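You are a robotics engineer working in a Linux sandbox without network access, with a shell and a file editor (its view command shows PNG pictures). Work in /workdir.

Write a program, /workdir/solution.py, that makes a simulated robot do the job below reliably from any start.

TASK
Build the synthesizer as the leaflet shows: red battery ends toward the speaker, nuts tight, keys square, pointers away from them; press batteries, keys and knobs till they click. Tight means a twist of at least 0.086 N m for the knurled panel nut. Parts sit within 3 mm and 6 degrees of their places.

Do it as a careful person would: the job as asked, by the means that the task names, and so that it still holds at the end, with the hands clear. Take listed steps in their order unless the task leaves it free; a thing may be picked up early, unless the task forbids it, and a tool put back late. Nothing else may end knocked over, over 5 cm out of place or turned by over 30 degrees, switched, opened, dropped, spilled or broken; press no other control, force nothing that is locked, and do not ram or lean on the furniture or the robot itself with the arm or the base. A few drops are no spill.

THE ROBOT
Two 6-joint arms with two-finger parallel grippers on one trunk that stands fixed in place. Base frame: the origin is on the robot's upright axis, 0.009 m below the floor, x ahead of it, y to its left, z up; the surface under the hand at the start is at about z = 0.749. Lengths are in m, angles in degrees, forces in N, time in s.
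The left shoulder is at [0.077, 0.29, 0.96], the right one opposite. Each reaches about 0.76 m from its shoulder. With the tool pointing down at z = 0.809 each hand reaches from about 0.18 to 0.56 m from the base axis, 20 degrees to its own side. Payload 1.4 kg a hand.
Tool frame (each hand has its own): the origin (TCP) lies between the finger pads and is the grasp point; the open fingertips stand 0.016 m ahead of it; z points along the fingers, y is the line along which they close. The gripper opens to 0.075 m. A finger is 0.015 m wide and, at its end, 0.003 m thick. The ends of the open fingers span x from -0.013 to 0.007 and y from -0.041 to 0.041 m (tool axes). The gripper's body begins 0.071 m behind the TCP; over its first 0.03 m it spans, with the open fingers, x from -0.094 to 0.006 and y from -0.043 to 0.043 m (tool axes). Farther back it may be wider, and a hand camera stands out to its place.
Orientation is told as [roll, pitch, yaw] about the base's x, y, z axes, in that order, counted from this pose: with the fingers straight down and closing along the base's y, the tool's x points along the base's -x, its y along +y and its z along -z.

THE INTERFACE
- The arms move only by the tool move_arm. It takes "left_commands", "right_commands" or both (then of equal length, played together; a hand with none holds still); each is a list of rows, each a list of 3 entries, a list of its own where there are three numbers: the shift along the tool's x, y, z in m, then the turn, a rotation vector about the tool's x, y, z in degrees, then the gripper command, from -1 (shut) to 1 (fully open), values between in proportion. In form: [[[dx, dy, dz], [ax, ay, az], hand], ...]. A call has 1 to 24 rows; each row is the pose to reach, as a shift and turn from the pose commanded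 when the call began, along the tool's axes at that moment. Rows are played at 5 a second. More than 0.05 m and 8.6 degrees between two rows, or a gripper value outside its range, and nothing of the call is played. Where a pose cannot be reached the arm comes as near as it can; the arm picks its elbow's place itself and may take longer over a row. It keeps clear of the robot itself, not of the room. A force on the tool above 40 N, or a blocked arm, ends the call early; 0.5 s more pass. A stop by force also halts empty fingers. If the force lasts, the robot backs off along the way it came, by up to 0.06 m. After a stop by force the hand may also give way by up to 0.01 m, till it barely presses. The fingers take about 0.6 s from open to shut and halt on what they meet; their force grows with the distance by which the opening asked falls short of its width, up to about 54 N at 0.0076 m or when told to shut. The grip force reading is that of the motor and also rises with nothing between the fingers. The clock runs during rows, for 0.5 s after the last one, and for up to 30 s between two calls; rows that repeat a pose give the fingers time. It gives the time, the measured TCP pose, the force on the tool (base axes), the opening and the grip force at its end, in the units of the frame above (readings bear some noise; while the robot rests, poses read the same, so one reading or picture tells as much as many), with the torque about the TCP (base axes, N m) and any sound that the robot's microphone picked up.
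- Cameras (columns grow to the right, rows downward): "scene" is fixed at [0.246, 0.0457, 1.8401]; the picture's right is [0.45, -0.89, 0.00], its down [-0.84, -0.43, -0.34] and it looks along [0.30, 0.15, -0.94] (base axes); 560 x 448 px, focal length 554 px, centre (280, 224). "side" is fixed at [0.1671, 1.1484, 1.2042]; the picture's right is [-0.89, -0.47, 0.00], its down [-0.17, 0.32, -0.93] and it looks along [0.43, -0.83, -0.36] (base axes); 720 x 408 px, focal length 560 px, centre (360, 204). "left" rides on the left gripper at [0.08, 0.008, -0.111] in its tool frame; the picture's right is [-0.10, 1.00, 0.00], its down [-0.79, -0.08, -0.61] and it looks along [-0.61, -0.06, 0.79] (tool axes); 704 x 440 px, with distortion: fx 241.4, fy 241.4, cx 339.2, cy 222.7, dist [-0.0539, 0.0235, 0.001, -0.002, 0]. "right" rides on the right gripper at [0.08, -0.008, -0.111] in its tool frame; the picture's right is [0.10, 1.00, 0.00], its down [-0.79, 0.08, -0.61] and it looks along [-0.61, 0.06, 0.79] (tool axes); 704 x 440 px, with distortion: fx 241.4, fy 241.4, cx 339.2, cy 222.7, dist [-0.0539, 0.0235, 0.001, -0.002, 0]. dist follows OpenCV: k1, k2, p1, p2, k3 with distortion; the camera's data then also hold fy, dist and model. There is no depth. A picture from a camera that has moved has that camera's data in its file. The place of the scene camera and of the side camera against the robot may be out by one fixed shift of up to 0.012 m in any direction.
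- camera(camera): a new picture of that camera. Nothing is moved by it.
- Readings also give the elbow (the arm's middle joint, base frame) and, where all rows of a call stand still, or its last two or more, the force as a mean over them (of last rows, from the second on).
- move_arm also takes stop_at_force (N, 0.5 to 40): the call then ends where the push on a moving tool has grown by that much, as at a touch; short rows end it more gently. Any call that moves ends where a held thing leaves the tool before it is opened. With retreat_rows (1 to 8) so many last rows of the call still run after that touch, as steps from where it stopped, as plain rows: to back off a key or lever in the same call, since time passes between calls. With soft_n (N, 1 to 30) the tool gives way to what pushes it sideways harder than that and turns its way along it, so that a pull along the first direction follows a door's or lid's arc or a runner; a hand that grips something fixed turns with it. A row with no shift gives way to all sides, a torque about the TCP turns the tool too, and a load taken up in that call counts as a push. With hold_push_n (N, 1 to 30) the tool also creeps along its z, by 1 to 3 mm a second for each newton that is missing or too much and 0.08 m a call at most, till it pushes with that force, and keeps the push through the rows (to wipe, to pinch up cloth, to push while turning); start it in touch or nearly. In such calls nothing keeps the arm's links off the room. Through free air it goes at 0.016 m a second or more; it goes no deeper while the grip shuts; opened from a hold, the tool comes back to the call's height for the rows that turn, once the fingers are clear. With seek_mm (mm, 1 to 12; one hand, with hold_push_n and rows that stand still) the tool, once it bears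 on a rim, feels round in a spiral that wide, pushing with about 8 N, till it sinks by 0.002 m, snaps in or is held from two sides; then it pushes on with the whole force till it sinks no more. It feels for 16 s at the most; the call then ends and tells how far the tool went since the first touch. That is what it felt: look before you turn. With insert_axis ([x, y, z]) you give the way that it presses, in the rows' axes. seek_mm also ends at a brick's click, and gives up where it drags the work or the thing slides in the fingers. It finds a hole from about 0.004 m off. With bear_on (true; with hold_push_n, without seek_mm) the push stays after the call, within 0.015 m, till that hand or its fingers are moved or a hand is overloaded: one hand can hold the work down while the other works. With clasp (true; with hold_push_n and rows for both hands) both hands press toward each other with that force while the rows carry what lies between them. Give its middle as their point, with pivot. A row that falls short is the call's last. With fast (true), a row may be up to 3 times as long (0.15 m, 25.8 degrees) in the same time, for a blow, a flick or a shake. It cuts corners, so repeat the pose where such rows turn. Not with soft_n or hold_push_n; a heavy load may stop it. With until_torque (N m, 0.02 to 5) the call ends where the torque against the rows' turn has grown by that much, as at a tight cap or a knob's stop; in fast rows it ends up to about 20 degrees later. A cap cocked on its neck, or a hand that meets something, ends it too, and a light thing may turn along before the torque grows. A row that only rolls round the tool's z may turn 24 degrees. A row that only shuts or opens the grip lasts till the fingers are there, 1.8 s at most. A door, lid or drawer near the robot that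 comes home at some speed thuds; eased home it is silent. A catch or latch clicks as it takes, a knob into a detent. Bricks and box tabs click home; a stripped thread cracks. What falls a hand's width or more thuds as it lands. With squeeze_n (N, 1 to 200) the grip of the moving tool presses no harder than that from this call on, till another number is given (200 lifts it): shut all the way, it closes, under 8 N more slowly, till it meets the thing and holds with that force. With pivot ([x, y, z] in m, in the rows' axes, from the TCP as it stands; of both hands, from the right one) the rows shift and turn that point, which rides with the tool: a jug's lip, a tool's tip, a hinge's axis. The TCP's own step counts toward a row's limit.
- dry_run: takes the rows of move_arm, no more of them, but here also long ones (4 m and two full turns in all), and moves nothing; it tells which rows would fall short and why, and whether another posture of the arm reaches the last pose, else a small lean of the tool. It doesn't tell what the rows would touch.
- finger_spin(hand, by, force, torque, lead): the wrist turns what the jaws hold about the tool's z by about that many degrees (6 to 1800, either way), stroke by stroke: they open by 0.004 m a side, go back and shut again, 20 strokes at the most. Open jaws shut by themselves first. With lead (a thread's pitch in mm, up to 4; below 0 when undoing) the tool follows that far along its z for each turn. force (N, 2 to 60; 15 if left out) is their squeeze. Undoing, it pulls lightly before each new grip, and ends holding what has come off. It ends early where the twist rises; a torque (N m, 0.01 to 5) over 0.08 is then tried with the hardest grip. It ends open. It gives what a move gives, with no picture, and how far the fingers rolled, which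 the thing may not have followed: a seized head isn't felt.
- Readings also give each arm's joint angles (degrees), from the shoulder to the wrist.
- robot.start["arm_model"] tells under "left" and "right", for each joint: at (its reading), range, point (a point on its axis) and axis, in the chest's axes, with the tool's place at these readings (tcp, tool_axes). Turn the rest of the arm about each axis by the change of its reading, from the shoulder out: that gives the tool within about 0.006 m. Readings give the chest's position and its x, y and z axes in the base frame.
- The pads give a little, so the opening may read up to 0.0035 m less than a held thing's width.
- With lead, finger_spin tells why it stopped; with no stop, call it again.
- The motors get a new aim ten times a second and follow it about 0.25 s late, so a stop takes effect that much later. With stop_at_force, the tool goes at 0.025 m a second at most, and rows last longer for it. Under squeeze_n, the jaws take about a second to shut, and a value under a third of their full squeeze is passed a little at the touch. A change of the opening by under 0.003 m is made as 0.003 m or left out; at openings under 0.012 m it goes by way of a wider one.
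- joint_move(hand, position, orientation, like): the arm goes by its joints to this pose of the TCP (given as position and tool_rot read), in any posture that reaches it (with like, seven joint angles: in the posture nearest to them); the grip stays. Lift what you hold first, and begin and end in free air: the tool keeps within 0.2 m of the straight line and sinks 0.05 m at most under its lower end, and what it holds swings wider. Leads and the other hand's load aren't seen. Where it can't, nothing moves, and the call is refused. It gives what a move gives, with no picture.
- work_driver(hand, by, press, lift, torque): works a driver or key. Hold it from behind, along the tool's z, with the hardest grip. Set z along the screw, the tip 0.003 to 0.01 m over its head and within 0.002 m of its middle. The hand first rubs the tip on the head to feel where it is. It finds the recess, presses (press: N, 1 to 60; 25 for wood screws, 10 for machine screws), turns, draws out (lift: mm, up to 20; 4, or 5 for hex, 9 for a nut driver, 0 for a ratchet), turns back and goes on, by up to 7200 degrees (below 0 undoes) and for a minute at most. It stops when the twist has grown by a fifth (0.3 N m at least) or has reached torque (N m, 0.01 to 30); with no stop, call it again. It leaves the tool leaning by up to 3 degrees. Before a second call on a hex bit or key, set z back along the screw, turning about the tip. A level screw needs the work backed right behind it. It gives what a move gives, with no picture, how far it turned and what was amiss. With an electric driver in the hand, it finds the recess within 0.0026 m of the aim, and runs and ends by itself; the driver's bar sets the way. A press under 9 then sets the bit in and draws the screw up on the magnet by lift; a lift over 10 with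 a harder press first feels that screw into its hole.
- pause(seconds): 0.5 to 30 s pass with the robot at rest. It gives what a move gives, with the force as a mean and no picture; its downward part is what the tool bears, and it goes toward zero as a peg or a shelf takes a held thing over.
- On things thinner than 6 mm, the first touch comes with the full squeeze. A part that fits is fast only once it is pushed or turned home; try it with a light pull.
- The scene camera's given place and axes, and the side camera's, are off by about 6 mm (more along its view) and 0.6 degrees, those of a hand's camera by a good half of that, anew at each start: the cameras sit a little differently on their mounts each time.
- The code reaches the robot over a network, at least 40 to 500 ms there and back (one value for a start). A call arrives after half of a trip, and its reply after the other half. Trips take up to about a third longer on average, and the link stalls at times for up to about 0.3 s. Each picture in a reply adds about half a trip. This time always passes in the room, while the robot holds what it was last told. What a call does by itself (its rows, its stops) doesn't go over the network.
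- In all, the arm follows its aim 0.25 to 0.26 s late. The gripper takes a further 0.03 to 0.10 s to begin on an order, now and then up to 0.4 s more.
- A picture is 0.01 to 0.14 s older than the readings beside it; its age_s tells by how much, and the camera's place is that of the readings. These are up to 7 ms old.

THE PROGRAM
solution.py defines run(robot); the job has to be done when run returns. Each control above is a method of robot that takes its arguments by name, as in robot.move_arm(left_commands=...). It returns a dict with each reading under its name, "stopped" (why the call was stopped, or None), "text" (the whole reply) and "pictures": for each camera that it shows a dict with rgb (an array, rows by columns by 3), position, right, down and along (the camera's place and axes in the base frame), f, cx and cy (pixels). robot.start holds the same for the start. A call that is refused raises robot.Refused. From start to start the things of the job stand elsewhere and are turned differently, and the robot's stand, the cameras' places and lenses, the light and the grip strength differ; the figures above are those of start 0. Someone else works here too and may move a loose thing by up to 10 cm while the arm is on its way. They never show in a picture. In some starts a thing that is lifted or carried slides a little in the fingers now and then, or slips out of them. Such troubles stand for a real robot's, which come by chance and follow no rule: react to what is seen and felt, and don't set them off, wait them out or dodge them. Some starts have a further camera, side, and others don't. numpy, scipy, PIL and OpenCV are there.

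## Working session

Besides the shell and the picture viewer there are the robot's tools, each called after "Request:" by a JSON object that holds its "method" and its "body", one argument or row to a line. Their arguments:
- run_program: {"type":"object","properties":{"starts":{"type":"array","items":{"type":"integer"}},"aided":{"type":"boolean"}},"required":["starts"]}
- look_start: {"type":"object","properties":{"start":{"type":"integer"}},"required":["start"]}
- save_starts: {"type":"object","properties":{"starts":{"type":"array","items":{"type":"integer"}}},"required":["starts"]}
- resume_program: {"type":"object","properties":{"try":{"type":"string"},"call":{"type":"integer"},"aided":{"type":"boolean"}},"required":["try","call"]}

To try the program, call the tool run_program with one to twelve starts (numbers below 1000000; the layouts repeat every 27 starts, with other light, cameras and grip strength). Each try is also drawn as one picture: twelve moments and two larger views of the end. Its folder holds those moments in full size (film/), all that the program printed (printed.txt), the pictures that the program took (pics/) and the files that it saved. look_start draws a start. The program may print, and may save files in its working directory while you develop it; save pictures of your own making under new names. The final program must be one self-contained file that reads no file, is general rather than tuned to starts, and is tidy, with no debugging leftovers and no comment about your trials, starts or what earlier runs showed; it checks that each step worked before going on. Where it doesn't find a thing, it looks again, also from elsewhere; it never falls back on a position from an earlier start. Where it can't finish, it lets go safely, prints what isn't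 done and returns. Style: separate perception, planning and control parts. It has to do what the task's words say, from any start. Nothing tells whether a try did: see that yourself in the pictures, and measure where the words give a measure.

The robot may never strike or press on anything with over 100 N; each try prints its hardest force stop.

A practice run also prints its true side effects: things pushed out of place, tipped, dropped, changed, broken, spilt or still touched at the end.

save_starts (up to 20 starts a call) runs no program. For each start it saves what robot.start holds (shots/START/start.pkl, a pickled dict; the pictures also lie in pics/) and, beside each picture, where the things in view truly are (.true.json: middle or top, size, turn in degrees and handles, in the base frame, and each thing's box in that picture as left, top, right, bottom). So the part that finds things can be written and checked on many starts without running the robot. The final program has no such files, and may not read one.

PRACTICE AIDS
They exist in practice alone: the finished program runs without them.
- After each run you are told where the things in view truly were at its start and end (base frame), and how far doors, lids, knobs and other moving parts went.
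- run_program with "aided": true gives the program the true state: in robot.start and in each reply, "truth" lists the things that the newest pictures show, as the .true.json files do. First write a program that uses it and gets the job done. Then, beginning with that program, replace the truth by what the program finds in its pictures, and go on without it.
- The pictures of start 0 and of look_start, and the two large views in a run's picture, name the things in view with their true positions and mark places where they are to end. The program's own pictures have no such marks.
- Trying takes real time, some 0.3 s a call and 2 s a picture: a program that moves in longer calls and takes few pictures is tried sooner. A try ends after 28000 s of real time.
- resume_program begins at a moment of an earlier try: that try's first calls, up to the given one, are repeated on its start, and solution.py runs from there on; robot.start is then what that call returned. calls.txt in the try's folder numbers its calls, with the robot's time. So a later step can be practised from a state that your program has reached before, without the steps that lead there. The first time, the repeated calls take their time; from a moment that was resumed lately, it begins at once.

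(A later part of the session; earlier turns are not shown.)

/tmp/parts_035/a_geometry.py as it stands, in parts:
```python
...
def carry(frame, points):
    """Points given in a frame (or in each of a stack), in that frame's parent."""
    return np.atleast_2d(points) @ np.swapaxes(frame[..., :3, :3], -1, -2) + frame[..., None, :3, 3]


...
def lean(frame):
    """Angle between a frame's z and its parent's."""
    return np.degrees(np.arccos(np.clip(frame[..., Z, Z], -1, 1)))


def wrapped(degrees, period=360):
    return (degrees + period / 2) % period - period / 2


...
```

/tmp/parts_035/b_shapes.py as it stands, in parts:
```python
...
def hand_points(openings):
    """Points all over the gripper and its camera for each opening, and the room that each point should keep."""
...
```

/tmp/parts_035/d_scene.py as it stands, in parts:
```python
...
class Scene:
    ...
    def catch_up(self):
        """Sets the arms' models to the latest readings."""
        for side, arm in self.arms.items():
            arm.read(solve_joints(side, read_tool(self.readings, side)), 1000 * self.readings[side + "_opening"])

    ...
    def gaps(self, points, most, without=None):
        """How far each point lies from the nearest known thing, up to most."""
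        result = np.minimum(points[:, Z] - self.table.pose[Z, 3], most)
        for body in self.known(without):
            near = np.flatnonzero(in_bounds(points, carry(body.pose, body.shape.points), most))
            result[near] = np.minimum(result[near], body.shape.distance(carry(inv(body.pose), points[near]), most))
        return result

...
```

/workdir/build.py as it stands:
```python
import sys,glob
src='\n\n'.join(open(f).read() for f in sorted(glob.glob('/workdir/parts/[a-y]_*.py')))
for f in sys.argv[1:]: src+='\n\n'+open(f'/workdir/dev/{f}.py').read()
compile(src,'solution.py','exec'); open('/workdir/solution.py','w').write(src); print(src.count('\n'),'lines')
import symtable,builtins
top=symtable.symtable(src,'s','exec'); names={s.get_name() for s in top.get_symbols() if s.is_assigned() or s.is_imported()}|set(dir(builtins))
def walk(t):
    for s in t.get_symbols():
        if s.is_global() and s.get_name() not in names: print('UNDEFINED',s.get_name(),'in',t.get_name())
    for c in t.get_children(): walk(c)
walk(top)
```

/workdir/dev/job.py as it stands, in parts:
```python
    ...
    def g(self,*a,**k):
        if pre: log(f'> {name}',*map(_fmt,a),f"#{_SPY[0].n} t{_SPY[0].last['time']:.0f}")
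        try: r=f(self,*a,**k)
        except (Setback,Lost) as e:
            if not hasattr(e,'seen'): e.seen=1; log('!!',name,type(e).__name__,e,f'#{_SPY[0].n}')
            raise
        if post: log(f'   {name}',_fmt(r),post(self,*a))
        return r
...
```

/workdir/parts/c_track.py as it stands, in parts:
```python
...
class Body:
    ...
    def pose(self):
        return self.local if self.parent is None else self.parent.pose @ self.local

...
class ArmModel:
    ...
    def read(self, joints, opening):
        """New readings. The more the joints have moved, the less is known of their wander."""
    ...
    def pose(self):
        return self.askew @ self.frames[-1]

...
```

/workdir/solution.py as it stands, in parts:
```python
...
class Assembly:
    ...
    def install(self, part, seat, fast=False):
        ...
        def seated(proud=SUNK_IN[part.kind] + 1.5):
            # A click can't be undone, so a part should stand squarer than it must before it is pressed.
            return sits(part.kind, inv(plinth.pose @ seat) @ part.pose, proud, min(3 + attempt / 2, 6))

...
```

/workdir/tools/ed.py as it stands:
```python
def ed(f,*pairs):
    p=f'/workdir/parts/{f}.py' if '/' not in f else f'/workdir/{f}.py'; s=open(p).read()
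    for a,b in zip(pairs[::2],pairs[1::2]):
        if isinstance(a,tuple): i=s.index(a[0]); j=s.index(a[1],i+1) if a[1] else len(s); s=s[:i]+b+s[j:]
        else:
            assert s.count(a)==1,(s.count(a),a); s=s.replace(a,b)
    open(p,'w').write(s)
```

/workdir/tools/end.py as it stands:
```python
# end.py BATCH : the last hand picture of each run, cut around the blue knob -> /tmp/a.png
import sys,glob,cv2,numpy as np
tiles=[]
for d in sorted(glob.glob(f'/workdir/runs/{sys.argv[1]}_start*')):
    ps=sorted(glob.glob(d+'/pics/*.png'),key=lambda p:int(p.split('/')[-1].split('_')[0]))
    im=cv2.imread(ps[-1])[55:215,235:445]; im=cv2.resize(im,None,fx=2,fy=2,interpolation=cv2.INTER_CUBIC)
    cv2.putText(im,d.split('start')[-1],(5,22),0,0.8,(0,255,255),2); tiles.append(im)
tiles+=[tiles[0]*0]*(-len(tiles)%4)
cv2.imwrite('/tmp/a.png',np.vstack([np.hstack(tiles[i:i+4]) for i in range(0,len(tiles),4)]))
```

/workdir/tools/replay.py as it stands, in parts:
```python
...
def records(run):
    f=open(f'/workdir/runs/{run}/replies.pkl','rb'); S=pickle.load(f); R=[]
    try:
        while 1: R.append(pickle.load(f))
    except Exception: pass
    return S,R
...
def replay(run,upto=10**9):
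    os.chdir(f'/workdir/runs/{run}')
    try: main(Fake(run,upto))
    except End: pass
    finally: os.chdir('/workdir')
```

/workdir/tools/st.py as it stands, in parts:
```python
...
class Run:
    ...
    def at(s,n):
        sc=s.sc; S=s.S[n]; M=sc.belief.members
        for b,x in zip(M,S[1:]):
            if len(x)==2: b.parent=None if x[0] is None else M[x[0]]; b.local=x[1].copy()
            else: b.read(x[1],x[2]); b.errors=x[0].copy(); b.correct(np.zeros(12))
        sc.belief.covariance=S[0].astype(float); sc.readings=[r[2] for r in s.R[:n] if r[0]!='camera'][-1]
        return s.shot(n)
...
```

Request:
{"method": "run_program", "body": {
  "starts": [187,188,189,190,191,192,193,194,195,196],
  "aided": true
}}

```text
start 187: the program ran to its end; ended at 2293 s after 947 calls; force stops 0; side effects: none; picture: runs/038_start187/film.png
truly, at the start (base frame, m): synthesizer plinth middle [0.476, 0.232, 0.764], turned 22.0 degrees; speaker middle [0.495, 0.545, 0.749], turned -127.0 degrees; circuit board middle [0.569, 0.587, 0.761], turned -93.0 degrees; front panel middle [0.573, -0.03, 0.75], turned -94.0 degrees; battery middle [0.4, 0.715, 0.746], turned -65.0 degrees; battery middle [0.399, 0.597, 0.746], turned -96.0 degrees; knurled panel nut middle [0.348, -0.085, 0.745], turned 8.0 degrees; knurled panel nut middle [0.432, 0.013, 0.745], turned -112.0 degrees; key cap middle [0.529, 0.092, 0.745], turned 66.0 degrees; key cap middle [0.497, 0.026, 0.745], turned -94.0 degrees; key cap middle [0.517, -0.019, 0.745], turned -121.0 degrees; key cap middle [0.511, -0.069, 0.745], turned 100.0 degrees; key cap middle [0.499, -0.148, 0.745], turned 56.0 degrees; red knob middle [0.45, -0.135, 0.747], turned 69.0 degrees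; yellow knob middle [0.397, -0.138, 0.747], turned -153.0 degrees; green knob middle [0.276, 0.096, 0.739], turned 130.0 degrees
truly, at the end (base frame, m): synthesizer plinth middle [0.31, 0.291, 0.764], turned -90.0 degrees; speaker middle [0.309, 0.223, 0.759], turned 23.0 degrees; circuit board middle [0.309, 0.291, 0.785], turned -90.0 degrees; front panel middle [0.309, 0.292, 0.784], turned -90.0 degrees; battery middle [0.31, 0.361, 0.76], turned -90.0 degrees; battery middle [0.31, 0.299, 0.761], turned -89.0 degrees; knurled panel nut middle [0.309, 0.173, 0.792], turned -112.0 degrees; knurled panel nut middle [0.31, 0.409, 0.792], turned -140.0 degrees; key cap middle [0.295, 0.371, 0.794], turned 91.0 degrees; key cap middle [0.295, 0.331, 0.794], turned -90.0 degrees; key cap middle [0.295, 0.291, 0.794], turned -90.0 degrees; key cap middle [0.295, 0.251, 0.794], turned -179.0 degrees; key cap middle [0.295, 0.211, 0.794], turned 90.0 degrees; red knob middle [0.322, 0.351, 0.795], turned -90.0 degrees; yellow knob middle [0.322, 0.311, 0.795], turned -89.0 degrees; green knob middle [0.322, 0.271, 0.795], turned -91.0 degrees

start 188: the program ran to its end; ended at 2404 s after 1124 calls; force stops 0; side effects: none; picture: runs/038_start188/film.png
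truly, at the start (base frame, m): synthesizer plinth middle [0.448, 0.224, 0.783], turned -168.0 degrees; speaker middle [0.522, 0.383, 0.768], turned -2.0 degrees; circuit board middle [0.73, 0.545, 0.778], turned -92.0 degrees; front panel middle [0.625, -0.108, 0.769], turned -103.0 degrees; battery middle [0.648, 0.541, 0.765], turned 75.0 degrees; battery middle [0.492, 0.527, 0.757], turned -101.0 degrees; knurled panel nut middle [0.453, 0.066, 0.764], turned -99.0 degrees; knurled panel nut middle [0.467, -0.186, 0.764], turned -99.0 degrees; key cap middle [0.592, -0.001, 0.764], turned 6.0 degrees; key cap middle [0.559, -0.04, 0.764], turned -103.0 degrees; key cap middle [0.547, -0.089, 0.764], turned -103.0 degrees; key cap middle [0.52, -0.225, 0.76], turned -99.0 degrees; key cap middle [0.541, -0.176, 0.764], turned -114.0 degrees; red knob middle [0.466, -0.058, 0.766], turned -65.0 degrees; yellow knob middle [0.387, -0.04, 0.759], turned 84.0 degrees; green knob middle [0.387, -0.165, 0.766], turned -116.0 degrees
truly, at the end (base frame, m): synthesizer plinth middle [0.33, 0.03, 0.783], turned -106.0 degrees; speaker middle [0.311, -0.036, 0.778], turned 27.0 degrees; circuit board middle [0.329, 0.03, 0.804], turned -106.0 degrees; front panel middle [0.329, 0.031, 0.803], turned -106.0 degrees; battery middle [0.349, 0.097, 0.779], turned -106.0 degrees; battery middle [0.332, 0.038, 0.779], turned -106.0 degrees; knurled panel nut middle [0.362, 0.144, 0.811], turned 126.0 degrees; knurled panel nut middle [0.297, -0.083, 0.811], turned 11.0 degrees; key cap middle [0.338, 0.111, 0.813], turned -106.0 degrees; key cap middle [0.327, 0.072, 0.813], turned -16.0 degrees; key cap middle [0.316, 0.034, 0.813], turned 69.0 degrees; key cap middle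 [0.294, -0.043, 0.813], turned 164.0 degrees; key cap middle [0.305, -0.005, 0.814], turned -16.0 degrees; red knob middle [0.358, 0.084, 0.813], turned -107.0 degrees; yellow knob middle [0.347, 0.045, 0.813], turned -105.0 degrees; green knob middle [0.336, 0.007, 0.813], turned -106.0 degrees

start 189: the program ran to its end; ended at 2126 s after 940 calls; force stops 0; side effects: none; picture: runs/038_start189/film.png
truly, at the start (base frame, m): synthesizer plinth middle [0.487, 0.238, 0.782], turned 44.0 degrees; speaker middle [0.47, 0.462, 0.767], turned -3.0 degrees; circuit board middle [0.669, 0.608, 0.776], turned 97.0 degrees; front panel middle [0.611, -0.097, 0.769], turned -98.0 degrees; battery middle [0.418, 0.572, 0.756], turned -27.0 degrees; battery middle [0.529, 0.626, 0.767], turned 77.0 degrees; knurled panel nut middle [0.439, 0.051, 0.764], turned -71.0 degrees; knurled panel nut middle [0.516, 0.058, 0.756], turned 105.0 degrees; key cap middle [0.541, -0.069, 0.764], turned 7.0 degrees; key cap middle [0.536, -0.102, 0.764], turned -100.0 degrees; key cap middle [0.405, 0.077, 0.756], turned -139.0 degrees; key cap middle [0.554, -0.032, 0.764], turned 61.0 degrees; key cap middle [0.564, 0.047, 0.761], turned -159.0 degrees; red knob middle [0.327, -0.02, 0.757], turned 86.0 degrees; yellow knob middle [0.41, -0.142, 0.765], turned 109.0 degrees; green knob middle [0.508, -0.137, 0.765], turned -87.0 degrees
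truly, at the end (base frame, m): synthesizer plinth middle [0.333, 0.148, 0.782], turned -105.0 degrees; speaker middle [0.315, 0.082, 0.777], turned 178.0 degrees; circuit board middle [0.333, 0.147, 0.803], turned -105.0 degrees; front panel middle [0.333, 0.148, 0.802], turned -106.0 degrees; battery middle [0.335, 0.156, 0.778], turned -105.0 degrees; battery middle [0.351, 0.215, 0.778], turned -105.0 degrees; knurled panel nut middle [0.301, 0.034, 0.81], turned 179.0 degrees; knurled panel nut middle [0.364, 0.262, 0.81], turned 55.0 degrees; key cap middle [0.309, 0.113, 0.812], turned 75.0 degrees; key cap middle [0.298, 0.074, 0.812], turned -15.0 degrees; key cap middle [0.341, 0.228, 0.812], turned -16.0 degrees; key cap middle [0.319, 0.151, 0.812], turned 75.0 degrees; key cap middle [0.33, 0.19, 0.812], turned -106.0 degrees; red knob middle [0.361, 0.202, 0.813], turned -105.0 degrees; yellow knob middle [0.351, 0.163, 0.813], turned -104.0 degrees; green knob middle [0.34, 0.125, 0.813], turned -105.0 degrees

start 190: the program ran to its end; ended at 2586 s after 1074 calls; force stops 1, the hardest at 40 N; side effects: none; picture: runs/038_start190/film.png
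truly, at the start (base frame, m): synthesizer plinth middle [0.47, 0.173, 0.775], turned -15.0 degrees; speaker middle [0.555, 0.404, 0.76], turned 165.0 degrees; circuit board middle [0.675, 0.399, 0.768], turned -111.0 degrees; front panel middle [0.574, -0.118, 0.762], turned -101.0 degrees; battery middle [0.544, 0.566, 0.757], turned 64.0 degrees; battery middle [0.457, 0.389, 0.757], turned -177.0 degrees; knurled panel nut middle [0.35, -0.159, 0.757], turned -2.0 degrees; knurled panel nut middle [0.336, -0.047, 0.75], turned 86.0 degrees; key cap middle [0.522, -0.093, 0.757], turned 119.0 degrees; key cap middle [0.402, 0.06, 0.752], turned 64.0 degrees; key cap middle [0.528, -0.043, 0.757], turned 105.0 degrees; key cap middle [0.486, -0.152, 0.757], turned -101.0 degrees; key cap middle [0.476, -0.201, 0.757], turned -101.0 degrees; red knob middle [0.503, 0.049, 0.751], turned 175.0 degrees; yellow knob middle [0.269, -0.109, 0.75], turned -107.0 degrees; green knob middle [0.468, -0.06, 0.758], turned -65.0 degrees
truly, at the end (base frame, m): synthesizer plinth middle [0.341, 0.24, 0.775], turned -92.0 degrees; speaker middle [0.339, 0.172, 0.77], turned -26.0 degrees; circuit board middle [0.341, 0.24, 0.796], turned -92.0 degrees; front panel middle [0.341, 0.241, 0.795], turned -93.0 degrees; battery middle [0.344, 0.31, 0.772], turned -93.0 degrees; battery middle [0.342, 0.248, 0.771], turned -93.0 degrees; knurled panel nut middle [0.336, 0.122, 0.803], turned 75.0 degrees; knurled panel nut middle [0.346, 0.358, 0.803], turned 78.0 degrees; key cap middle [0.327, 0.24, 0.806], turned -93.0 degrees; key cap middle [0.331, 0.32, 0.806], turned 177.0 degrees; key cap middle [0.329, 0.28, 0.806], turned -92.0 degrees; key cap middle [0.325, 0.201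, 0.806], turned -93.0 degrees; key cap middle [0.324, 0.161, 0.806], turned -92.0 degrees; red knob middle [0.357, 0.299, 0.806], turned -90.0 degrees; yellow knob middle [0.355, 0.259, 0.806], turned -92.0 degrees; green knob middle [0.353, 0.219, 0.806], turned -93.0 degrees

start 191: the program ran to its end; ended at 1920 s after 823 calls; force stops 0; side effects: none; picture: runs/038_start191/film.png
truly, at the start (base frame, m): synthesizer plinth middle [0.43, 0.248, 0.771], turned 30.0 degrees; speaker middle [0.391, 0.537, 0.756], turned 42.0 degrees; circuit board middle [0.487, 0.593, 0.768], turned -85.0 degrees; front panel middle [0.539, -0.019, 0.758], turned -90.0 degrees; battery middle [0.407, 0.699, 0.753], turned -91.0 degrees; battery middle [0.255, 0.564, 0.745], turned -111.0 degrees; knurled panel nut middle [0.331, 0.03, 0.753], turned 33.0 degrees; knurled panel nut middle [0.412, -0.04, 0.753], turned 176.0 degrees; key cap middle [0.466, 0.066, 0.753], turned -82.0 degrees; key cap middle [0.459, 0.032, 0.753], turned -90.0 degrees; key cap middle [0.457, -0.071, 0.753], turned 129.0 degrees; key cap middle [0.466, -0.157, 0.749], turned 2.0 degrees; key cap middle [0.459, -0.118, 0.753], turned -90.0 degrees; red knob middle [0.34, -0.076, 0.754], turned 13.0 degrees; yellow knob middle [0.327, -0.116, 0.754], turned 178.0 degrees; green knob middle [0.367, -0.135, 0.754], turned -172.0 degrees
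truly, at the end (base frame, m): synthesizer plinth middle [0.292, 0.273, 0.771], turned -91.0 degrees; speaker middle [0.291, 0.206, 0.766], turned -109.0 degrees; circuit board middle [0.292, 0.273, 0.792], turned -91.0 degrees; front panel middle [0.292, 0.273, 0.791], turned -91.0 degrees; battery middle [0.294, 0.343, 0.767], turned -92.0 degrees; battery middle [0.292, 0.281, 0.768], turned -92.0 degrees; knurled panel nut middle [0.295, 0.391, 0.799], turned 169.0 degrees; knurled panel nut middle [0.289, 0.155, 0.799], turned 56.0 degrees; key cap middle [0.281, 0.353, 0.802], turned 88.0 degrees; key cap middle [0.28, 0.313, 0.802], turned -1.0 degrees; key cap middle [0.278, 0.273, 0.802], turned 179.0 degrees; key cap middle [0.276, 0.193, 0.802], turned -91.0 degrees; key cap middle [0.277, 0.233, 0.802], turned -1.0 degrees; red knob middle [0.307, 0.333, 0.802], turned -91.0 degrees; yellow knob middle [0.306, 0.293, 0.802], turned -90.0 degrees; green knob middle [0.305, 0.253, 0.802], turned -93.0 degrees

start 192: the program ran to its end; ended at 2294 s after 973 calls; force stops 0; side effects: none; picture: runs/038_start192/film.png
truly, at the start (base frame, m): synthesizer plinth middle [0.406, 0.155, 0.778], turned 175.0 degrees; speaker middle [0.62, 0.508, 0.763], turned -149.0 degrees; circuit board middle [0.649, 0.374, 0.775], turned -110.0 degrees; front panel middle [0.597, -0.189, 0.764], turned -99.0 degrees; battery middle [0.469, 0.409, 0.76], turned -177.0 degrees; battery middle [0.548, 0.354, 0.76], turned 109.0 degrees; knurled panel nut middle [0.446, -0.045, 0.759], turned 77.0 degrees; knurled panel nut middle [0.417, -0.077, 0.759], turned 141.0 degrees; key cap middle [0.571, -0.044, 0.755], turned -31.0 degrees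; key cap middle [0.526, -0.127, 0.759], turned -99.0 degrees; key cap middle [0.549, -0.093, 0.759], turned 57.0 degrees; key cap middle [0.51, -0.226, 0.759], turned -99.0 degrees; key cap middle [0.541, -0.19, 0.759], turned 10.0 degrees; red knob middle [0.332, -0.007, 0.753], turned 69.0 degrees; yellow knob middle [0.311, -0.065, 0.753], turned 114.0 degrees; green knob middle [0.348, -0.165, 0.753], turned 2.0 degrees
truly, at the end (base frame, m): synthesizer plinth middle [0.351, 0.173, 0.778], turned -90.0 degrees; speaker middle [0.352, 0.104, 0.773], turned 77.0 degrees; circuit board middle [0.351, 0.173, 0.799], turned -90.0 degrees; front panel middle [0.351, 0.173, 0.798], turned -90.0 degrees; battery middle [0.351, 0.243, 0.774], turned -91.0 degrees; battery middle [0.351, 0.181, 0.774], turned -90.0 degrees; knurled panel nut middle [0.351, 0.291, 0.806], turned -140.0 degrees; knurled panel nut middle [0.351, 0.055, 0.806], turned 11.0 degrees; key cap middle [0.337, 0.253, 0.808], turned 90.0 degrees; key cap middle [0.337, 0.173, 0.808], turned 0.0 degrees; key cap middle [0.337, 0.213, 0.808], turned -180.0 degrees; key cap middle [0.337, 0.093, 0.808], turned 0.0 degrees; key cap middle [0.337, 0.133, 0.808], turned 90.0 degrees; red knob middle [0.364, 0.233, 0.808], turned -88.0 degrees; yellow knob middle [0.364, 0.193, 0.808], turned -91.0 degrees; green knob middle [0.364, 0.153, 0.808], turned -87.0 degrees

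start 193: the program ran to its end; ended at 2063 s after 888 calls; force stops 0; side effects: none; picture: runs/038_start193/film.png
truly, at the start (base frame, m): synthesizer plinth middle [0.391, 0.241, 0.766], turned 52.0 degrees; speaker middle [0.393, 0.465, 0.751], turned -175.0 degrees; circuit board middle [0.575, 0.527, 0.764], turned -91.0 degrees; front panel middle [0.546, -0.091, 0.753], turned -97.0 degrees; battery middle [0.394, 0.514, 0.748], turned -6.0 degrees; battery middle [0.461, 0.559, 0.748], turned 13.0 degrees; knurled panel nut middle [0.227, -0.038, 0.74], turned 165.0 degrees; knurled panel nut middle [0.292, -0.026, 0.74], turned -127.0 degrees; key cap middle [0.357, 0.08, 0.74], turned -73.0 degrees; key cap middle [0.473, -0.031, 0.748], turned -97.0 degrees; key cap middle [0.467, -0.081, 0.748], turned -97.0 degrees; key cap middle [0.461, -0.13, 0.748], turned -97.0 degrees; key cap middle [0.454, -0.18, 0.748], turned -97.0 degrees; red knob middle [0.415, -0.184, 0.749], turned 37.0 degrees; yellow knob middle [0.397, 0.05, 0.749], turned -121.0 degrees; green knob middle [0.23, 0.056, 0.741], turned 132.0 degrees
truly, at the end (base frame, m): synthesizer plinth middle [0.326, 0.273, 0.766], turned -76.0 degrees; speaker middle [0.342, 0.207, 0.761], turned 42.0 degrees; circuit board middle [0.326, 0.273, 0.788], turned -76.0 degrees; front panel middle [0.326, 0.273, 0.787], turned -76.0 degrees; battery middle [0.324, 0.281, 0.762], turned -76.0 degrees; battery middle [0.309, 0.341, 0.762], turned -76.0 degrees; knurled panel nut middle [0.354, 0.158, 0.795], turned -108.0 degrees; knurled panel nut middle [0.298, 0.387, 0.795], turned -24.0 degrees; key cap middle [0.293, 0.348, 0.797], turned -76.0 degrees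; key cap middle [0.303, 0.309, 0.797], turned 103.0 degrees; key cap middle [0.312, 0.27, 0.797], turned 14.0 degrees; key cap middle [0.322, 0.231, 0.797], turned -77.0 degrees; key cap middle [0.331, 0.192, 0.797], turned -76.0 degrees; red knob middle [0.324, 0.335, 0.797], turned -75.0 degrees; yellow knob middle [0.334, 0.296, 0.797], turned -76.0 degrees; green knob middle [0.343, 0.257, 0.797], turned -74.0 degrees

start 194: the program ran to its end; ended at 2042 s after 872 calls; force stops 0; side effects: none; picture: runs/038_start194/film.png
truly, at the start (base frame, m): synthesizer plinth middle [0.311, 0.236, 0.777], turned 20.0 degrees; speaker middle [0.414, 0.422, 0.762], turned -48.0 degrees; circuit board middle [0.572, 0.429, 0.772], turned 61.0 degrees; front panel middle [0.542, -0.109, 0.763], turned -96.0 degrees; battery middle [0.494, 0.569, 0.759], turned 96.0 degrees; battery middle [0.321, 0.488, 0.751], turned 4.0 degrees; knurled panel nut middle [0.361, -0.11, 0.758], turned -97.0 degrees; knurled panel nut middle [0.208, 0.036, 0.75], turned 173.0 degrees; key cap middle [0.49, -0.015, 0.758], turned 158.0 degrees; key cap middle [0.467, -0.052, 0.758], turned -96.0 degrees; key cap middle [0.486, -0.096, 0.758], turned -150.0 degrees; key cap middle [0.458, -0.151, 0.758], turned -96.0 degrees; key cap middle [0.454, -0.211, 0.758], turned -20.0 degrees; red knob middle [0.361, -0.053, 0.76], turned -61.0 degrees; yellow knob middle [0.324, -0.117, 0.76], turned -35.0 degrees; green knob middle [0.392, -0.21, 0.76], turned -173.0 degrees
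truly, at the end (base frame, m): synthesizer plinth middle [0.297, 0.198, 0.777], turned -90.0 degrees; speaker middle [0.297, 0.13, 0.772], turned -117.0 degrees; circuit board middle [0.297, 0.197, 0.798], turned -90.0 degrees; front panel middle [0.297, 0.198, 0.797], turned -90.0 degrees; battery middle [0.297, 0.268, 0.774], turned -90.0 degrees; battery middle [0.297, 0.206, 0.773], turned -90.0 degrees; knurled panel nut middle [0.297, 0.08, 0.805], turned 168.0 degrees; knurled panel nut middle [0.297, 0.316, 0.805], turned -175.0 degrees; key cap middle [0.283, 0.277, 0.807], turned 1.0 degrees; key cap middle [0.283, 0.237, 0.807], turned 91.0 degrees; key cap middle [0.283, 0.197, 0.807], turned 90.0 degrees; key cap middle [0.284, 0.157, 0.807], turned 0.0 degrees; key cap middle [0.284, 0.117, 0.807], turned 0.0 degrees; red knob middle [0.31, 0.258, 0.807], turned -90.0 degrees; yellow knob middle [0.31, 0.218, 0.807], turned -89.0 degrees; green knob middle [0.31, 0.178, 0.807], turned -89.0 degrees

start 195: the program ran to its end; ended at 2003 s after 897 calls; force stops 0; side effects: none; picture: runs/038_start195/film.png
truly, at the start (base frame, m): synthesizer plinth middle [0.48, 0.292, 0.768], turned 66.0 degrees; speaker middle [0.262, 0.473, 0.745], turned -27.0 degrees; circuit board middle [0.543, 0.682, 0.763], turned -84.0 degrees; front panel middle [0.659, 0.027, 0.755], turned -83.0 degrees; battery middle [0.301, 0.526, 0.742], turned -37.0 degrees; battery middle [0.463, 0.485, 0.75], turned 132.0 degrees; knurled panel nut middle [0.407, 0.059, 0.743], turned 96.0 degrees; knurled panel nut middle [0.498, -0.043, 0.75], turned -179.0 degrees; key cap middle [0.567, 0.116, 0.75], turned -83.0 degrees; key cap middle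 [0.573, 0.066, 0.75], turned -83.0 degrees; key cap middle [0.579, 0.017, 0.75], turned -83.0 degrees; key cap middle [0.586, -0.033, 0.75], turned -83.0 degrees; key cap middle [0.592, -0.082, 0.75], turned -83.0 degrees; red knob middle [0.366, -0.073, 0.743], turned -134.0 degrees; yellow knob middle [0.534, -0.108, 0.751], turned 41.0 degrees; green knob middle [0.506, 0.044, 0.751], turned 147.0 degrees
truly, at the end (base frame, m): synthesizer plinth middle [0.333, 0.272, 0.768], turned -92.0 degrees; speaker middle [0.331, 0.204, 0.763], turned -175.0 degrees; circuit board middle [0.333, 0.272, 0.789], turned -91.0 degrees; front panel middle [0.333, 0.273, 0.788], turned -91.0 degrees; battery middle [0.335, 0.342, 0.764], turned -92.0 degrees; battery middle [0.333, 0.28, 0.765], turned -91.0 degrees; knurled panel nut middle [0.336, 0.39, 0.796], turned -110.0 degrees; knurled panel nut middle [0.33, 0.154, 0.796], turned -114.0 degrees; key cap middle [0.321, 0.352, 0.798], turned -92.0 degrees; key cap middle [0.32, 0.312, 0.798], turned 178.0 degrees; key cap middle [0.319, 0.272, 0.798], turned 178.0 degrees; key cap middle [0.318, 0.232, 0.798], turned -1.0 degrees; key cap middle [0.317, 0.192, 0.798], turned -2.0 degrees; red knob middle [0.348, 0.332, 0.799], turned -88.0 degrees; yellow knob middle [0.347, 0.292, 0.799], turned -92.0 degrees; green knob middle [0.346, 0.252, 0.799], turned -92.0 degrees

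start 196: the program ran to its end; ended at 1984 s after 874 calls; force stops 0; side effects: none; picture: runs/038_start196/film.png
truly, at the start (base frame, m): synthesizer plinth middle [0.468, 0.124, 0.765], turned -20.0 degrees; speaker middle [0.313, 0.461, 0.742], turned 55.0 degrees; circuit board middle [0.587, 0.407, 0.762], turned -97.0 degrees; front panel middle [0.604, -0.147, 0.751], turned -92.0 degrees; battery middle [0.441, 0.36, 0.747], turned 55.0 degrees; battery middle [0.397, 0.315, 0.747], turned 1.0 degrees; knurled panel nut middle [0.256, -0.163, 0.738], turned -21.0 degrees; knurled panel nut middle [0.466, -0.021, 0.746], turned -123.0 degrees; key cap middle [0.552, -0.028, 0.746], turned 77.0 degrees; key cap middle [0.526, -0.094, 0.746], turned -92.0 degrees; key cap middle [0.53, -0.136, 0.746], turned -175.0 degrees; key cap middle [0.522, -0.194, 0.746], turned -92.0 degrees; key cap middle [0.518, -0.289, 0.738], turned -127.0 degrees; red knob middle [0.434, -0.196, 0.748], turned 101.0 degrees; yellow knob middle [0.264, -0.075, 0.74], turned -34.0 degrees; green knob middle [0.385, -0.283, 0.74], turned 72.0 degrees
truly, at the end (base frame, m): synthesizer plinth middle [0.328, 0.135, 0.765], turned -105.0 degrees; speaker middle [0.31, 0.069, 0.76], turned -106.0 degrees; circuit board middle [0.328, 0.135, 0.786], turned -106.0 degrees; front panel middle [0.328, 0.135, 0.785], turned -105.0 degrees; battery middle [0.347, 0.202, 0.761], turned -106.0 degrees; battery middle [0.33, 0.142, 0.761], turned -106.0 degrees; knurled panel nut middle [0.297, 0.021, 0.793], turned -33.0 degrees; knurled panel nut middle [0.36, 0.248, 0.793], turned 103.0 degrees; key cap middle [0.336, 0.216, 0.795], turned 164.0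 degrees; key cap middle [0.326, 0.177, 0.795], turned -16.0 degrees; key cap middle [0.315, 0.139, 0.795], turned 74.0 degrees; key cap middle [0.304, 0.1, 0.795], turned 165.0 degrees; key cap middle [0.293, 0.062, 0.795], turned -15.0 degrees; red knob middle [0.357, 0.189, 0.795], turned -106.0 degrees; yellow knob middle [0.346, 0.151, 0.795], turned -107.0 degrees; green knob middle [0.335, 0.112, 0.795], turned -105.0 degrees
```

```bash
cd /workdir && python tools/end.py 038; cp solution.py /tmp/dev_038.py; cp -r parts /tmp/parts_038; for d in runs/038_*; do echo ${d#*start} $(grep VERDICT $d/log.txt | cut -c9-) setbacks $(grep -c '^!!' $d/log.txt); done; grep -n "install key" runs/038_start188/log.txt; awk '/install key/{c++} c==3' runs/038_start188/log.txt | grep -v "see #.*\(panel\|board\|plinth\)\|ease 8" | cut -c1-150 | tail -32
```

```text
187 K+0/12 K+1/12 K-1/12 k+1/12 k+0/12 k+0/12 k+1/12 k+0/12 n+0/10 n+0/10 setbacks 0
188 K-1/12 K+1/12 K+0/12 k+0/12 k+0/12 k-5/12 k+0/12 k+0/12 n+0/10 n+0/10 setbacks 4
189 K+1/12 K+2/12 K+1/12 k+0/12 k+0/12 k+1/12 k+1/12 k+1/12 n+0/10 n+0/10 setbacks 1
190 K+3/12 K+1/12 K+0/12 k+0/12 k+1/12 k+0/12 k+0/12 k+1/12 n+0/10 n+0/10 setbacks 3
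191 K+0/12 K+1/12 K-2/12 k-1/12 k+0/12 k+0/12 k+0/12 k+0/12 n+0/10 n+0/10 setbacks 0
192 K+2/12 K-1/12 K+3/12 k+0/12 k+0/12 k+0/12 k+0/12 k+0/12 n+0/10 n+0/10 setbacks 1
193 K+1/12 K+0/12 K+2/12 k+0/12 k-1/12 k+0/12 k-1/12 k+0/12 n+0/10 n+0/10 setbacks 0
194 K+0/12 K+1/12 K+1/12 k+1/12 k+1/12 k+0/12 k+0/12 k+0/12 n+0/10 n+0/10 setbacks 1
195 K+3/12 K-1/12 K-1/12 k-1/12 k-1/12 k-1/12 k+0/12 k-1/12 n+0/10 n+0/10 setbacks 0
196 K-1/12 K-2/12 K+0/12 k-1/12 k-1/12 k-1/12 k+0/12 k+0/12 n+0/10 n+0/10 setbacks 1
585:> install key  #821 t1740
626:> install key  #874 t1849
662:> install key  #921 t1951
752:> install key  #1018 t2162
799:> install key  #1059 t2255
     see #968 key 0.78/0.48
   see_load True [-1.6  0.6  1.1  1.2  9.9  0.1]
   ease 2 [-0.3 -0.9  3.6] o0
   press  snapped False
   fit False 
     see #976 key 0.82/1.00
   sits False [  0.1  -0.9  -1.5  -2.5   3.5 176.2] [true d [-1.   0.8  1.8] yaw 0.4 tilt 0]
> inspect key  #976 t2073
     sight key 0 0.56@312,32,t0 0.31@383,-58,t90
   inspect  key in table [313.3  34.4  62.4] [-109.8   -1.    -0.4][true d [-1.7  1.4  2.5] yaw -179.8 tilt 0]
   sits False [ 0.5 -0.5 -0.8 -0.4 -1.  -4. ] [true d [-1.7  1.4  2.5] yaw -179.8 tilt 0]
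> pick key Move(0.4 left w18 t0 x0 final to [314.  35. 817.] -106) #982 t2082
     see #987 key 0.91/1.00
     see #989 key 0.88/1.00
   grip 17.4 
> fit key Move(0.4 left w18 t0 x0 final to [314.  35. 817.] -106) #992 t2107
     see #998 key 0.70/0.44
   see_load True [-0.6 -0.  -0.4 -0.2 -1.3  0.5]
     see #1001 key 0.77/0.46
   see_load True [-2.6  0.  -0.7 -0.4  9.4 -0.2]
   ease 2 [-0.4 -0.2  2.9] o0
   press  snapped False
   fit False 
     see #1009 key 0.90/1.00
   sits True [ 1.7 -0.7 -2.5  2.5 -0.  -3.9] [true d [-1.8  0.2  1.8] yaw -178.5 tilt 0]
   sits True [ 1.7 -0.7 -2.5  2.5 -0.  -3.9] [true d [-1.8  0.2  1.8] yaw -178.5 tilt 0]
   sits True [ 1.7 -0.7 -2.5  2.5 -0.  -3.9] [true d [-1.8  0.2  1.8] yaw -178.5 tilt 0]
> push_home key #1009 t2141
   ease 2 [ 0.5 -0.1  5.5] 
  # 1016 move_arm 2160.1  ['heard: snap']
   press  snapped True
   push_home True 
```

```bash
cd /workdir && sed -n 662,735p runs/038_start188/log.txt | grep -v "see #.*\(board\|plinth\)" | cut -c1-130 | head -60; cat > /tmp/k.py <<'E'
exec(open('/workdir/tools/replay.py').read())
S,R=records('038_start188')
for n in range(935,1022):
    nm,kw,r=R[n-1]
    if nm=='camera' and r.get('truth'):
        P=[t for t in r['truth'] if 'front panel' in t['name']]; K=[t for t in r['truth'] if 'key' in t['name'] and abs(t['centre'][1]-0.034)<0.015 and abs(t['centre'][0]-.316)<.03]
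        if P and K: print(n,round(wrapped(K[0]['yaw']-P[0]['yaw'],90),1),K[0]['tilt'],round((K[0]['centre'][2]-P[0]['centre'][2])*1000),end=' | ')
E
python /tmp/k.py
```

```text
> install key  #921 t1951
> inspect key  #921 t1951
     sight key 0 0.80@547,-88,t0
   inspect  key in table [547.4 -87.7  14.3] [-13.   -0.2  -0.3][true d [-0.6  1.3  4.4] yaw 91.0 tilt 0]
   sits False [ 55.  258.  -48.9  -0.1  -0.4  92.3] [true d [-0.6  1.3  4.4] yaw 91.0 tilt 0]
> pick key Move(3.1 right w18 t20 x-4 relay to [ 448. -132.  769.] 60) #927 t1960
     see #929 key 0.74/1.00
   ease 8 [1.5 0.3 2.3] 
     see #933 key NO 0.35/1.00
   grip 17.2 
> lay key Move(3.1 right w18 t20 x-4 relay to [ 448. -132.  769.] 60) #936 t1982
     see #938 key 0.57/0.52
   see_load True [ 0.3  0.4 -0.2  0.3  1.9  0.3]
   ease 5 [0.2 0.9 1.2] 
> inspect key  #941 t1994
     sight key 0 0.81@448,-132,t0 0.26@378,-162,t90
   inspect  key in table [ 448.2 -131.9   14.3] [-29.6   0.   -0.2][true d [-1.8  0.1  4.4] yaw 0.4 tilt 0]
   sits False [123.4 175.  -48.9  -0.2  -0.1  76.3] [true d [-1.8  0.1  4.4] yaw 0.4 tilt 0]
> pick key Move(0.4 right w18 t0 x0 final to [314.  35. 817.] 74) #947 t2004
     see #949 key 0.80/1.00
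     see #952 key 0.68/1.00
   grip 17.3 
> fit key Move(0.4 right w18 t0 x0 final to [314.  35. 817.] 74) #955 t2024
     see #957 panel 0.68/0.55
     see #960 key 0.75/0.47
   see_load True [-1.1  0.6  0.5  0.9 10.1 -0.2]
     see #960 panel 0.70/0.48
   ease 8 [0.7 2.  0. ] 
     see #964 key 0.44/0.46
   see_load True [ 0.4  0.4  0.4  0.   0.5 -0.2]
     see #964 panel 0.65/0.50
     see #968 key 0.78/0.48
   see_load True [-1.6  0.6  1.1  1.2  9.9  0.1]
     see #968 panel 0.68/0.47
   ease 2 [-0.3 -0.9  3.6] o0
   press  snapped False
   fit False 
     see #976 panel 0.65/0.51
     see #976 key 0.82/1.00
   sits False [  0.1  -0.9  -1.5  -2.5   3.5 176.2] [true d [-1.   0.8  1.8] yaw 0.4 tilt 0]
> inspect key  #976 t2073
     sight key 0 0.56@312,32,t0 0.31@383,-58,t90
   inspect  key in table [313.3  34.4  62.4] [-109.8   -1.    -0.4][true d [-1.7  1.4  2.5] yaw -179.8 tilt 0]
   sits False [ 0.5 -0.5 -0.8 -0.4 -1.  -4. ] [true d [-1.7  1.4  2.5] yaw -179.8 tilt 0]
> pick key Move(0.4 left w18 t0 x0 final to [314.  35. 817.] -106) #982 t2082
     see #987 key 0.91/1.00
     see #989 key 0.88/1.00
   grip 17.4 
> fit key Move(0.4 left w18 t0 x0 final to [314.  35. 817.] -106) #992 t2107
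     see #994 panel 0.73/0.52
     see #998 key 0.70/0.44
   see_load True [-0.6 -0.  -0.4 -0.2 -1.3  0.5]
     see #998 panel 0.71/0.44
     see #1001 key 0.77/0.46
   see_load True [-2.6  0.  -0.7 -0.4  9.4 -0.2]
     see #1001 panel 0.69/0.44
   ease 2 [-0.4 -0.2  2.9] o0
   press  snapped False
957 0.0 0 54 | 960 1.0 0 26 | 964 0.0 10 26 | 968 0.0 1 26 | 976 -4.0 0 11 | 978 -4.0 0 11 | 980 -4.0 0 11 | 982 -4.0 0 11 | 987 -4.0 0 11 | 989 -4.0 0 11 | 994 -1.0 1 49 | 998 -1.0 1 27 | 1001 0.0 2 27 | 1009 -5.0 0 10 | 1011 -5.0 0 10 | 1021 -5.0 0 10 | 
```

View /tmp/a.png

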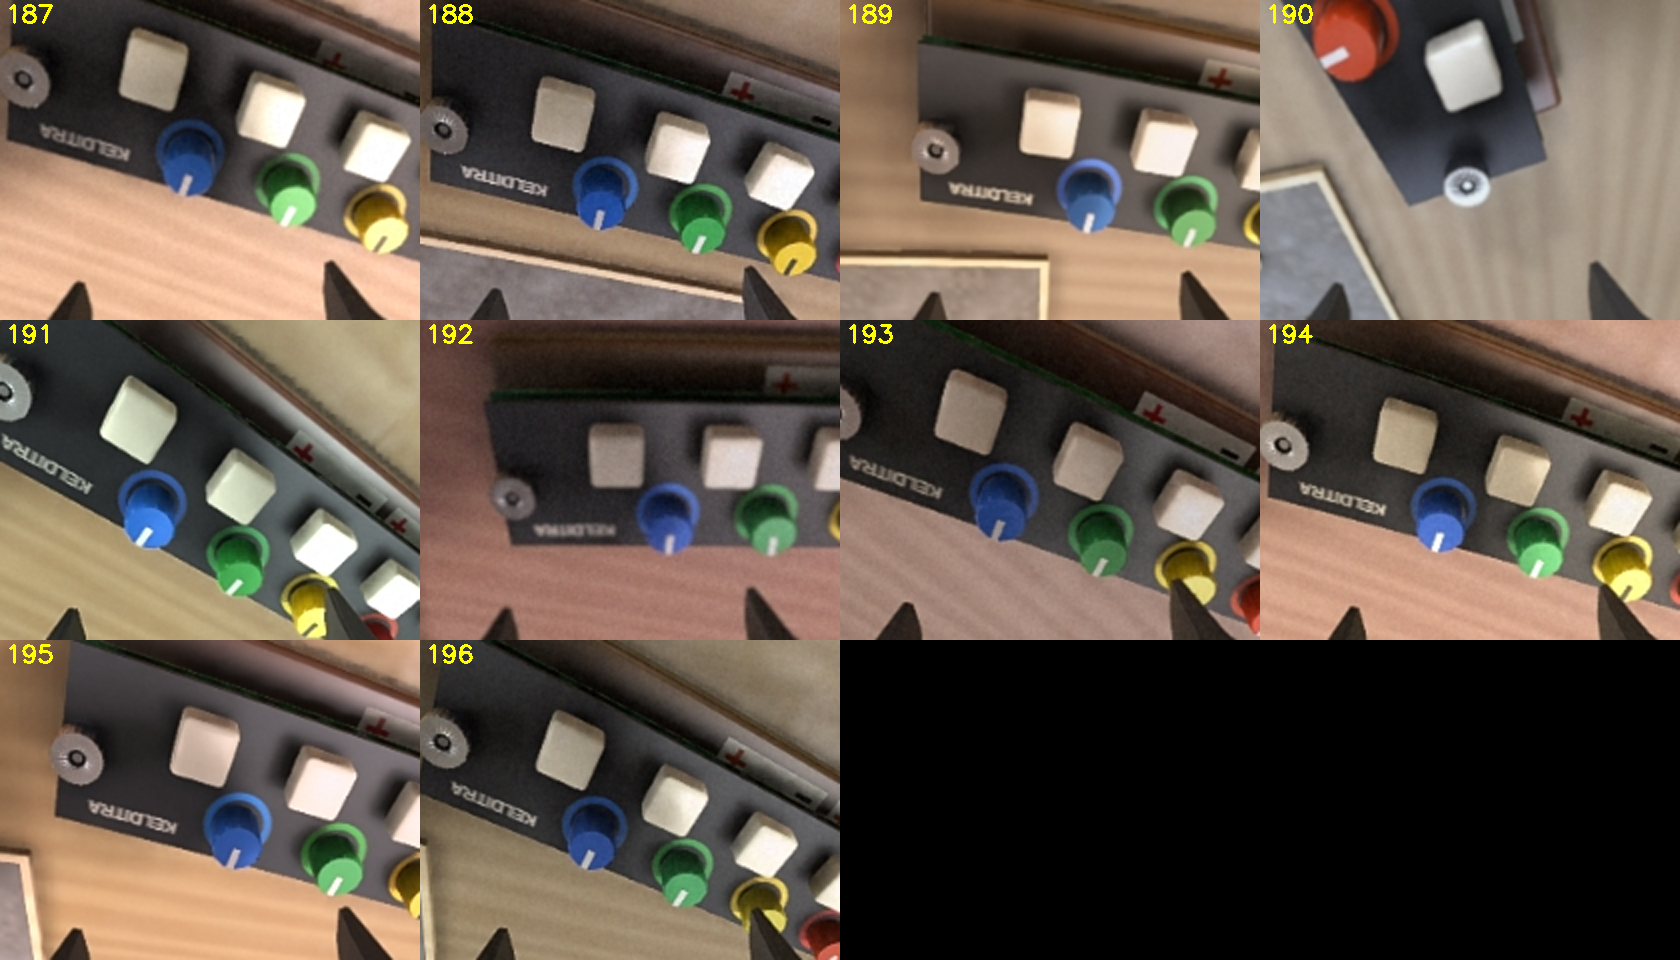

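```bash
cd /workdir && python - <<'E'
exec(open('tools/ed.py').read())
ed('h_job','min(3 + attempt / 2, 6)','min(3 + attempt / 4, 6)')
E
grep -H '^!!\|short by' runs/038_*/log.txt | sed 's/runs.038_start//; s/.log.txt//; s/; the commanded pose is now the measured one//' | cut -c1-170; grep -n -B12 "passed its limit" runs/038_start190/log.txt | cut -c1-130 | head -16; python build.py; awk 'length>130' solution.py
```

```text
188:!! pick Setback out of reach #78
188:!! pick Setback out of reach #88
188:!! pick Setback stopped in row 3 (left hand): the held thing left the tool #122
188:!! pick Setback the red knob isn't where it was #607
189:!! fit Setback stopped in row 14 (left hand): the held thing left the tool #106
190:!! fit Setback stopped in row 5 (left hand): the held thing left the tool #203
190:!! lay Setback stopped in row 13 (left hand): the held thing left the tool #780
190:!! pick Setback the key isn't where it was #857
192:!! pick Setback the key isn't where it was #798
194:!! pick Setback the battery isn't where it was #110
196:!! pick Setback the fingers don't get around the key #813
589-     sight key 0 0.41@443,388,t90 0.33@425,363,t0
590-     sight key 51 0.18@363,283,t90 0.12@361,279,t90
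591-     sight key 0 0.67@443,388,t90 0.18@488,378,t33
592-   inspect  key in table [442.7 387.8  16.9] [ 36.9  89.9 -71.9][true d [-8.3 -2.2  6.1] yaw -13.1 tilt 90]
593-   sits False [ -73.2  117.6  -46.3  115.6   22.  -115.7] [true d [-8.3 -2.2  6.1] yaw -13.1 tilt 90]
594-> pick key Move(4.9 left w18 t50 x-9 relay to [292.  12. 755.] -60) #803 t1948
595-     see #806 key 0.76/0.87
596-     see #810 key 0.63/1.00
597-   grip 17.3 
598-> lay key Move(4.9 left w18 t50 x-9 relay to [292.  12. 755.] -60) #813 t1976
599-     see #816 key 0.88/0.51
600-   see_load True [-0.8  0.  -0.6  0.1  4.4 -0.1]
601:  # 817 move_arm 1986.7 the force on the tool passed its limit at 40 N (the readings []
2343 lines
```

```bash
cd /workdir && cat > /tmp/fs.py <<'E'
exec(open('/workdir/tools/st.py').read().split("if __name__")[0])
for run in ('038_start190','034_start158','037_start186'):
    r=Run(run)
    for n,(nm,kw,x) in enumerate(r.R,1):
        if isinstance(x,dict) and 'passed its limit' in (x['stopped'] or ''):
            side='left' if 'left_commands' in kw else 'right'; r.at(max(k for k in r.S if k<n)); sc=r.sc; sc.readings=x; sc.catch_up(); a=sc.arms[side]
            P,room=hand_points(a.opening); held=[b for b in sc.parts if b.parent is a]; g=sc.gaps(carry(a.pose,P),60,held[0] if held else None); i=np.argsort(g)[:2]; j=np.argmin(g+100*(room<3))
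            print(run,n,side,x['stopped'][:18],a.pose[:3,3].round(),'tilt',round(180-lean(a.pose)),'xz',a.pose[2,0].round(2),a.reading.round(),x[side+'_wrist_force'],x[side+'_ft_torque'],'table',round(sc.table.pose[2,3]),'\n  ',P[i[0]],g[i[0]].round(1),P[j],g[j].round(1))
E
python /tmp/fs.py
```

```text
038_start190 817 left stopped in row 10  [287.  20. 763.] tilt 46 xz -0.72 [-48.  26. 148. -41.  10.  10.] [-1.3, 0.8, 0.5] [0.02, -0.02, 0.03] table 748 
   [ 5.6  11.35 14.5 ] 0.6 [ 102.   20. -108.] 17.1
034_start158 704 left stopped in row 11  [457. 286. 766.] tilt 20 xz -0.34 [ -3.  36. 110.  16. -10. -34.] [0.3, -0.3, -0.2] [-0.04, 0.01, -0.03] table 745 
   [ 5.6 11.3 14.5] 5.4 [ 102.  -20. -108.] 18.7
037_start186 470 right stopped in row 5 ( [216.  -4. 761.] tilt 30 xz 0.49 [ 43.  46. 107.  38. -30.  66.] [-1.0, -0.9, -0.4] [0.02, 0.0, -0.02] table 739 
   [-36.3  -22.59 -21.  ] 3.9 [-95.   25.8 -71. ] 15.9
```

```bash
cd /workdir && python build.py && wc -l solution.py && md5sum solution.py && ls runs | tail -3 && df -h . | tail -1
```

```text
2343 lines
2343 solution.py
5542dc7b601ccc27bf86b6b35939fbae  solution.py
038_start194
038_start195
038_start196
/dev/vda        252G   15G   67G  18% /
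```

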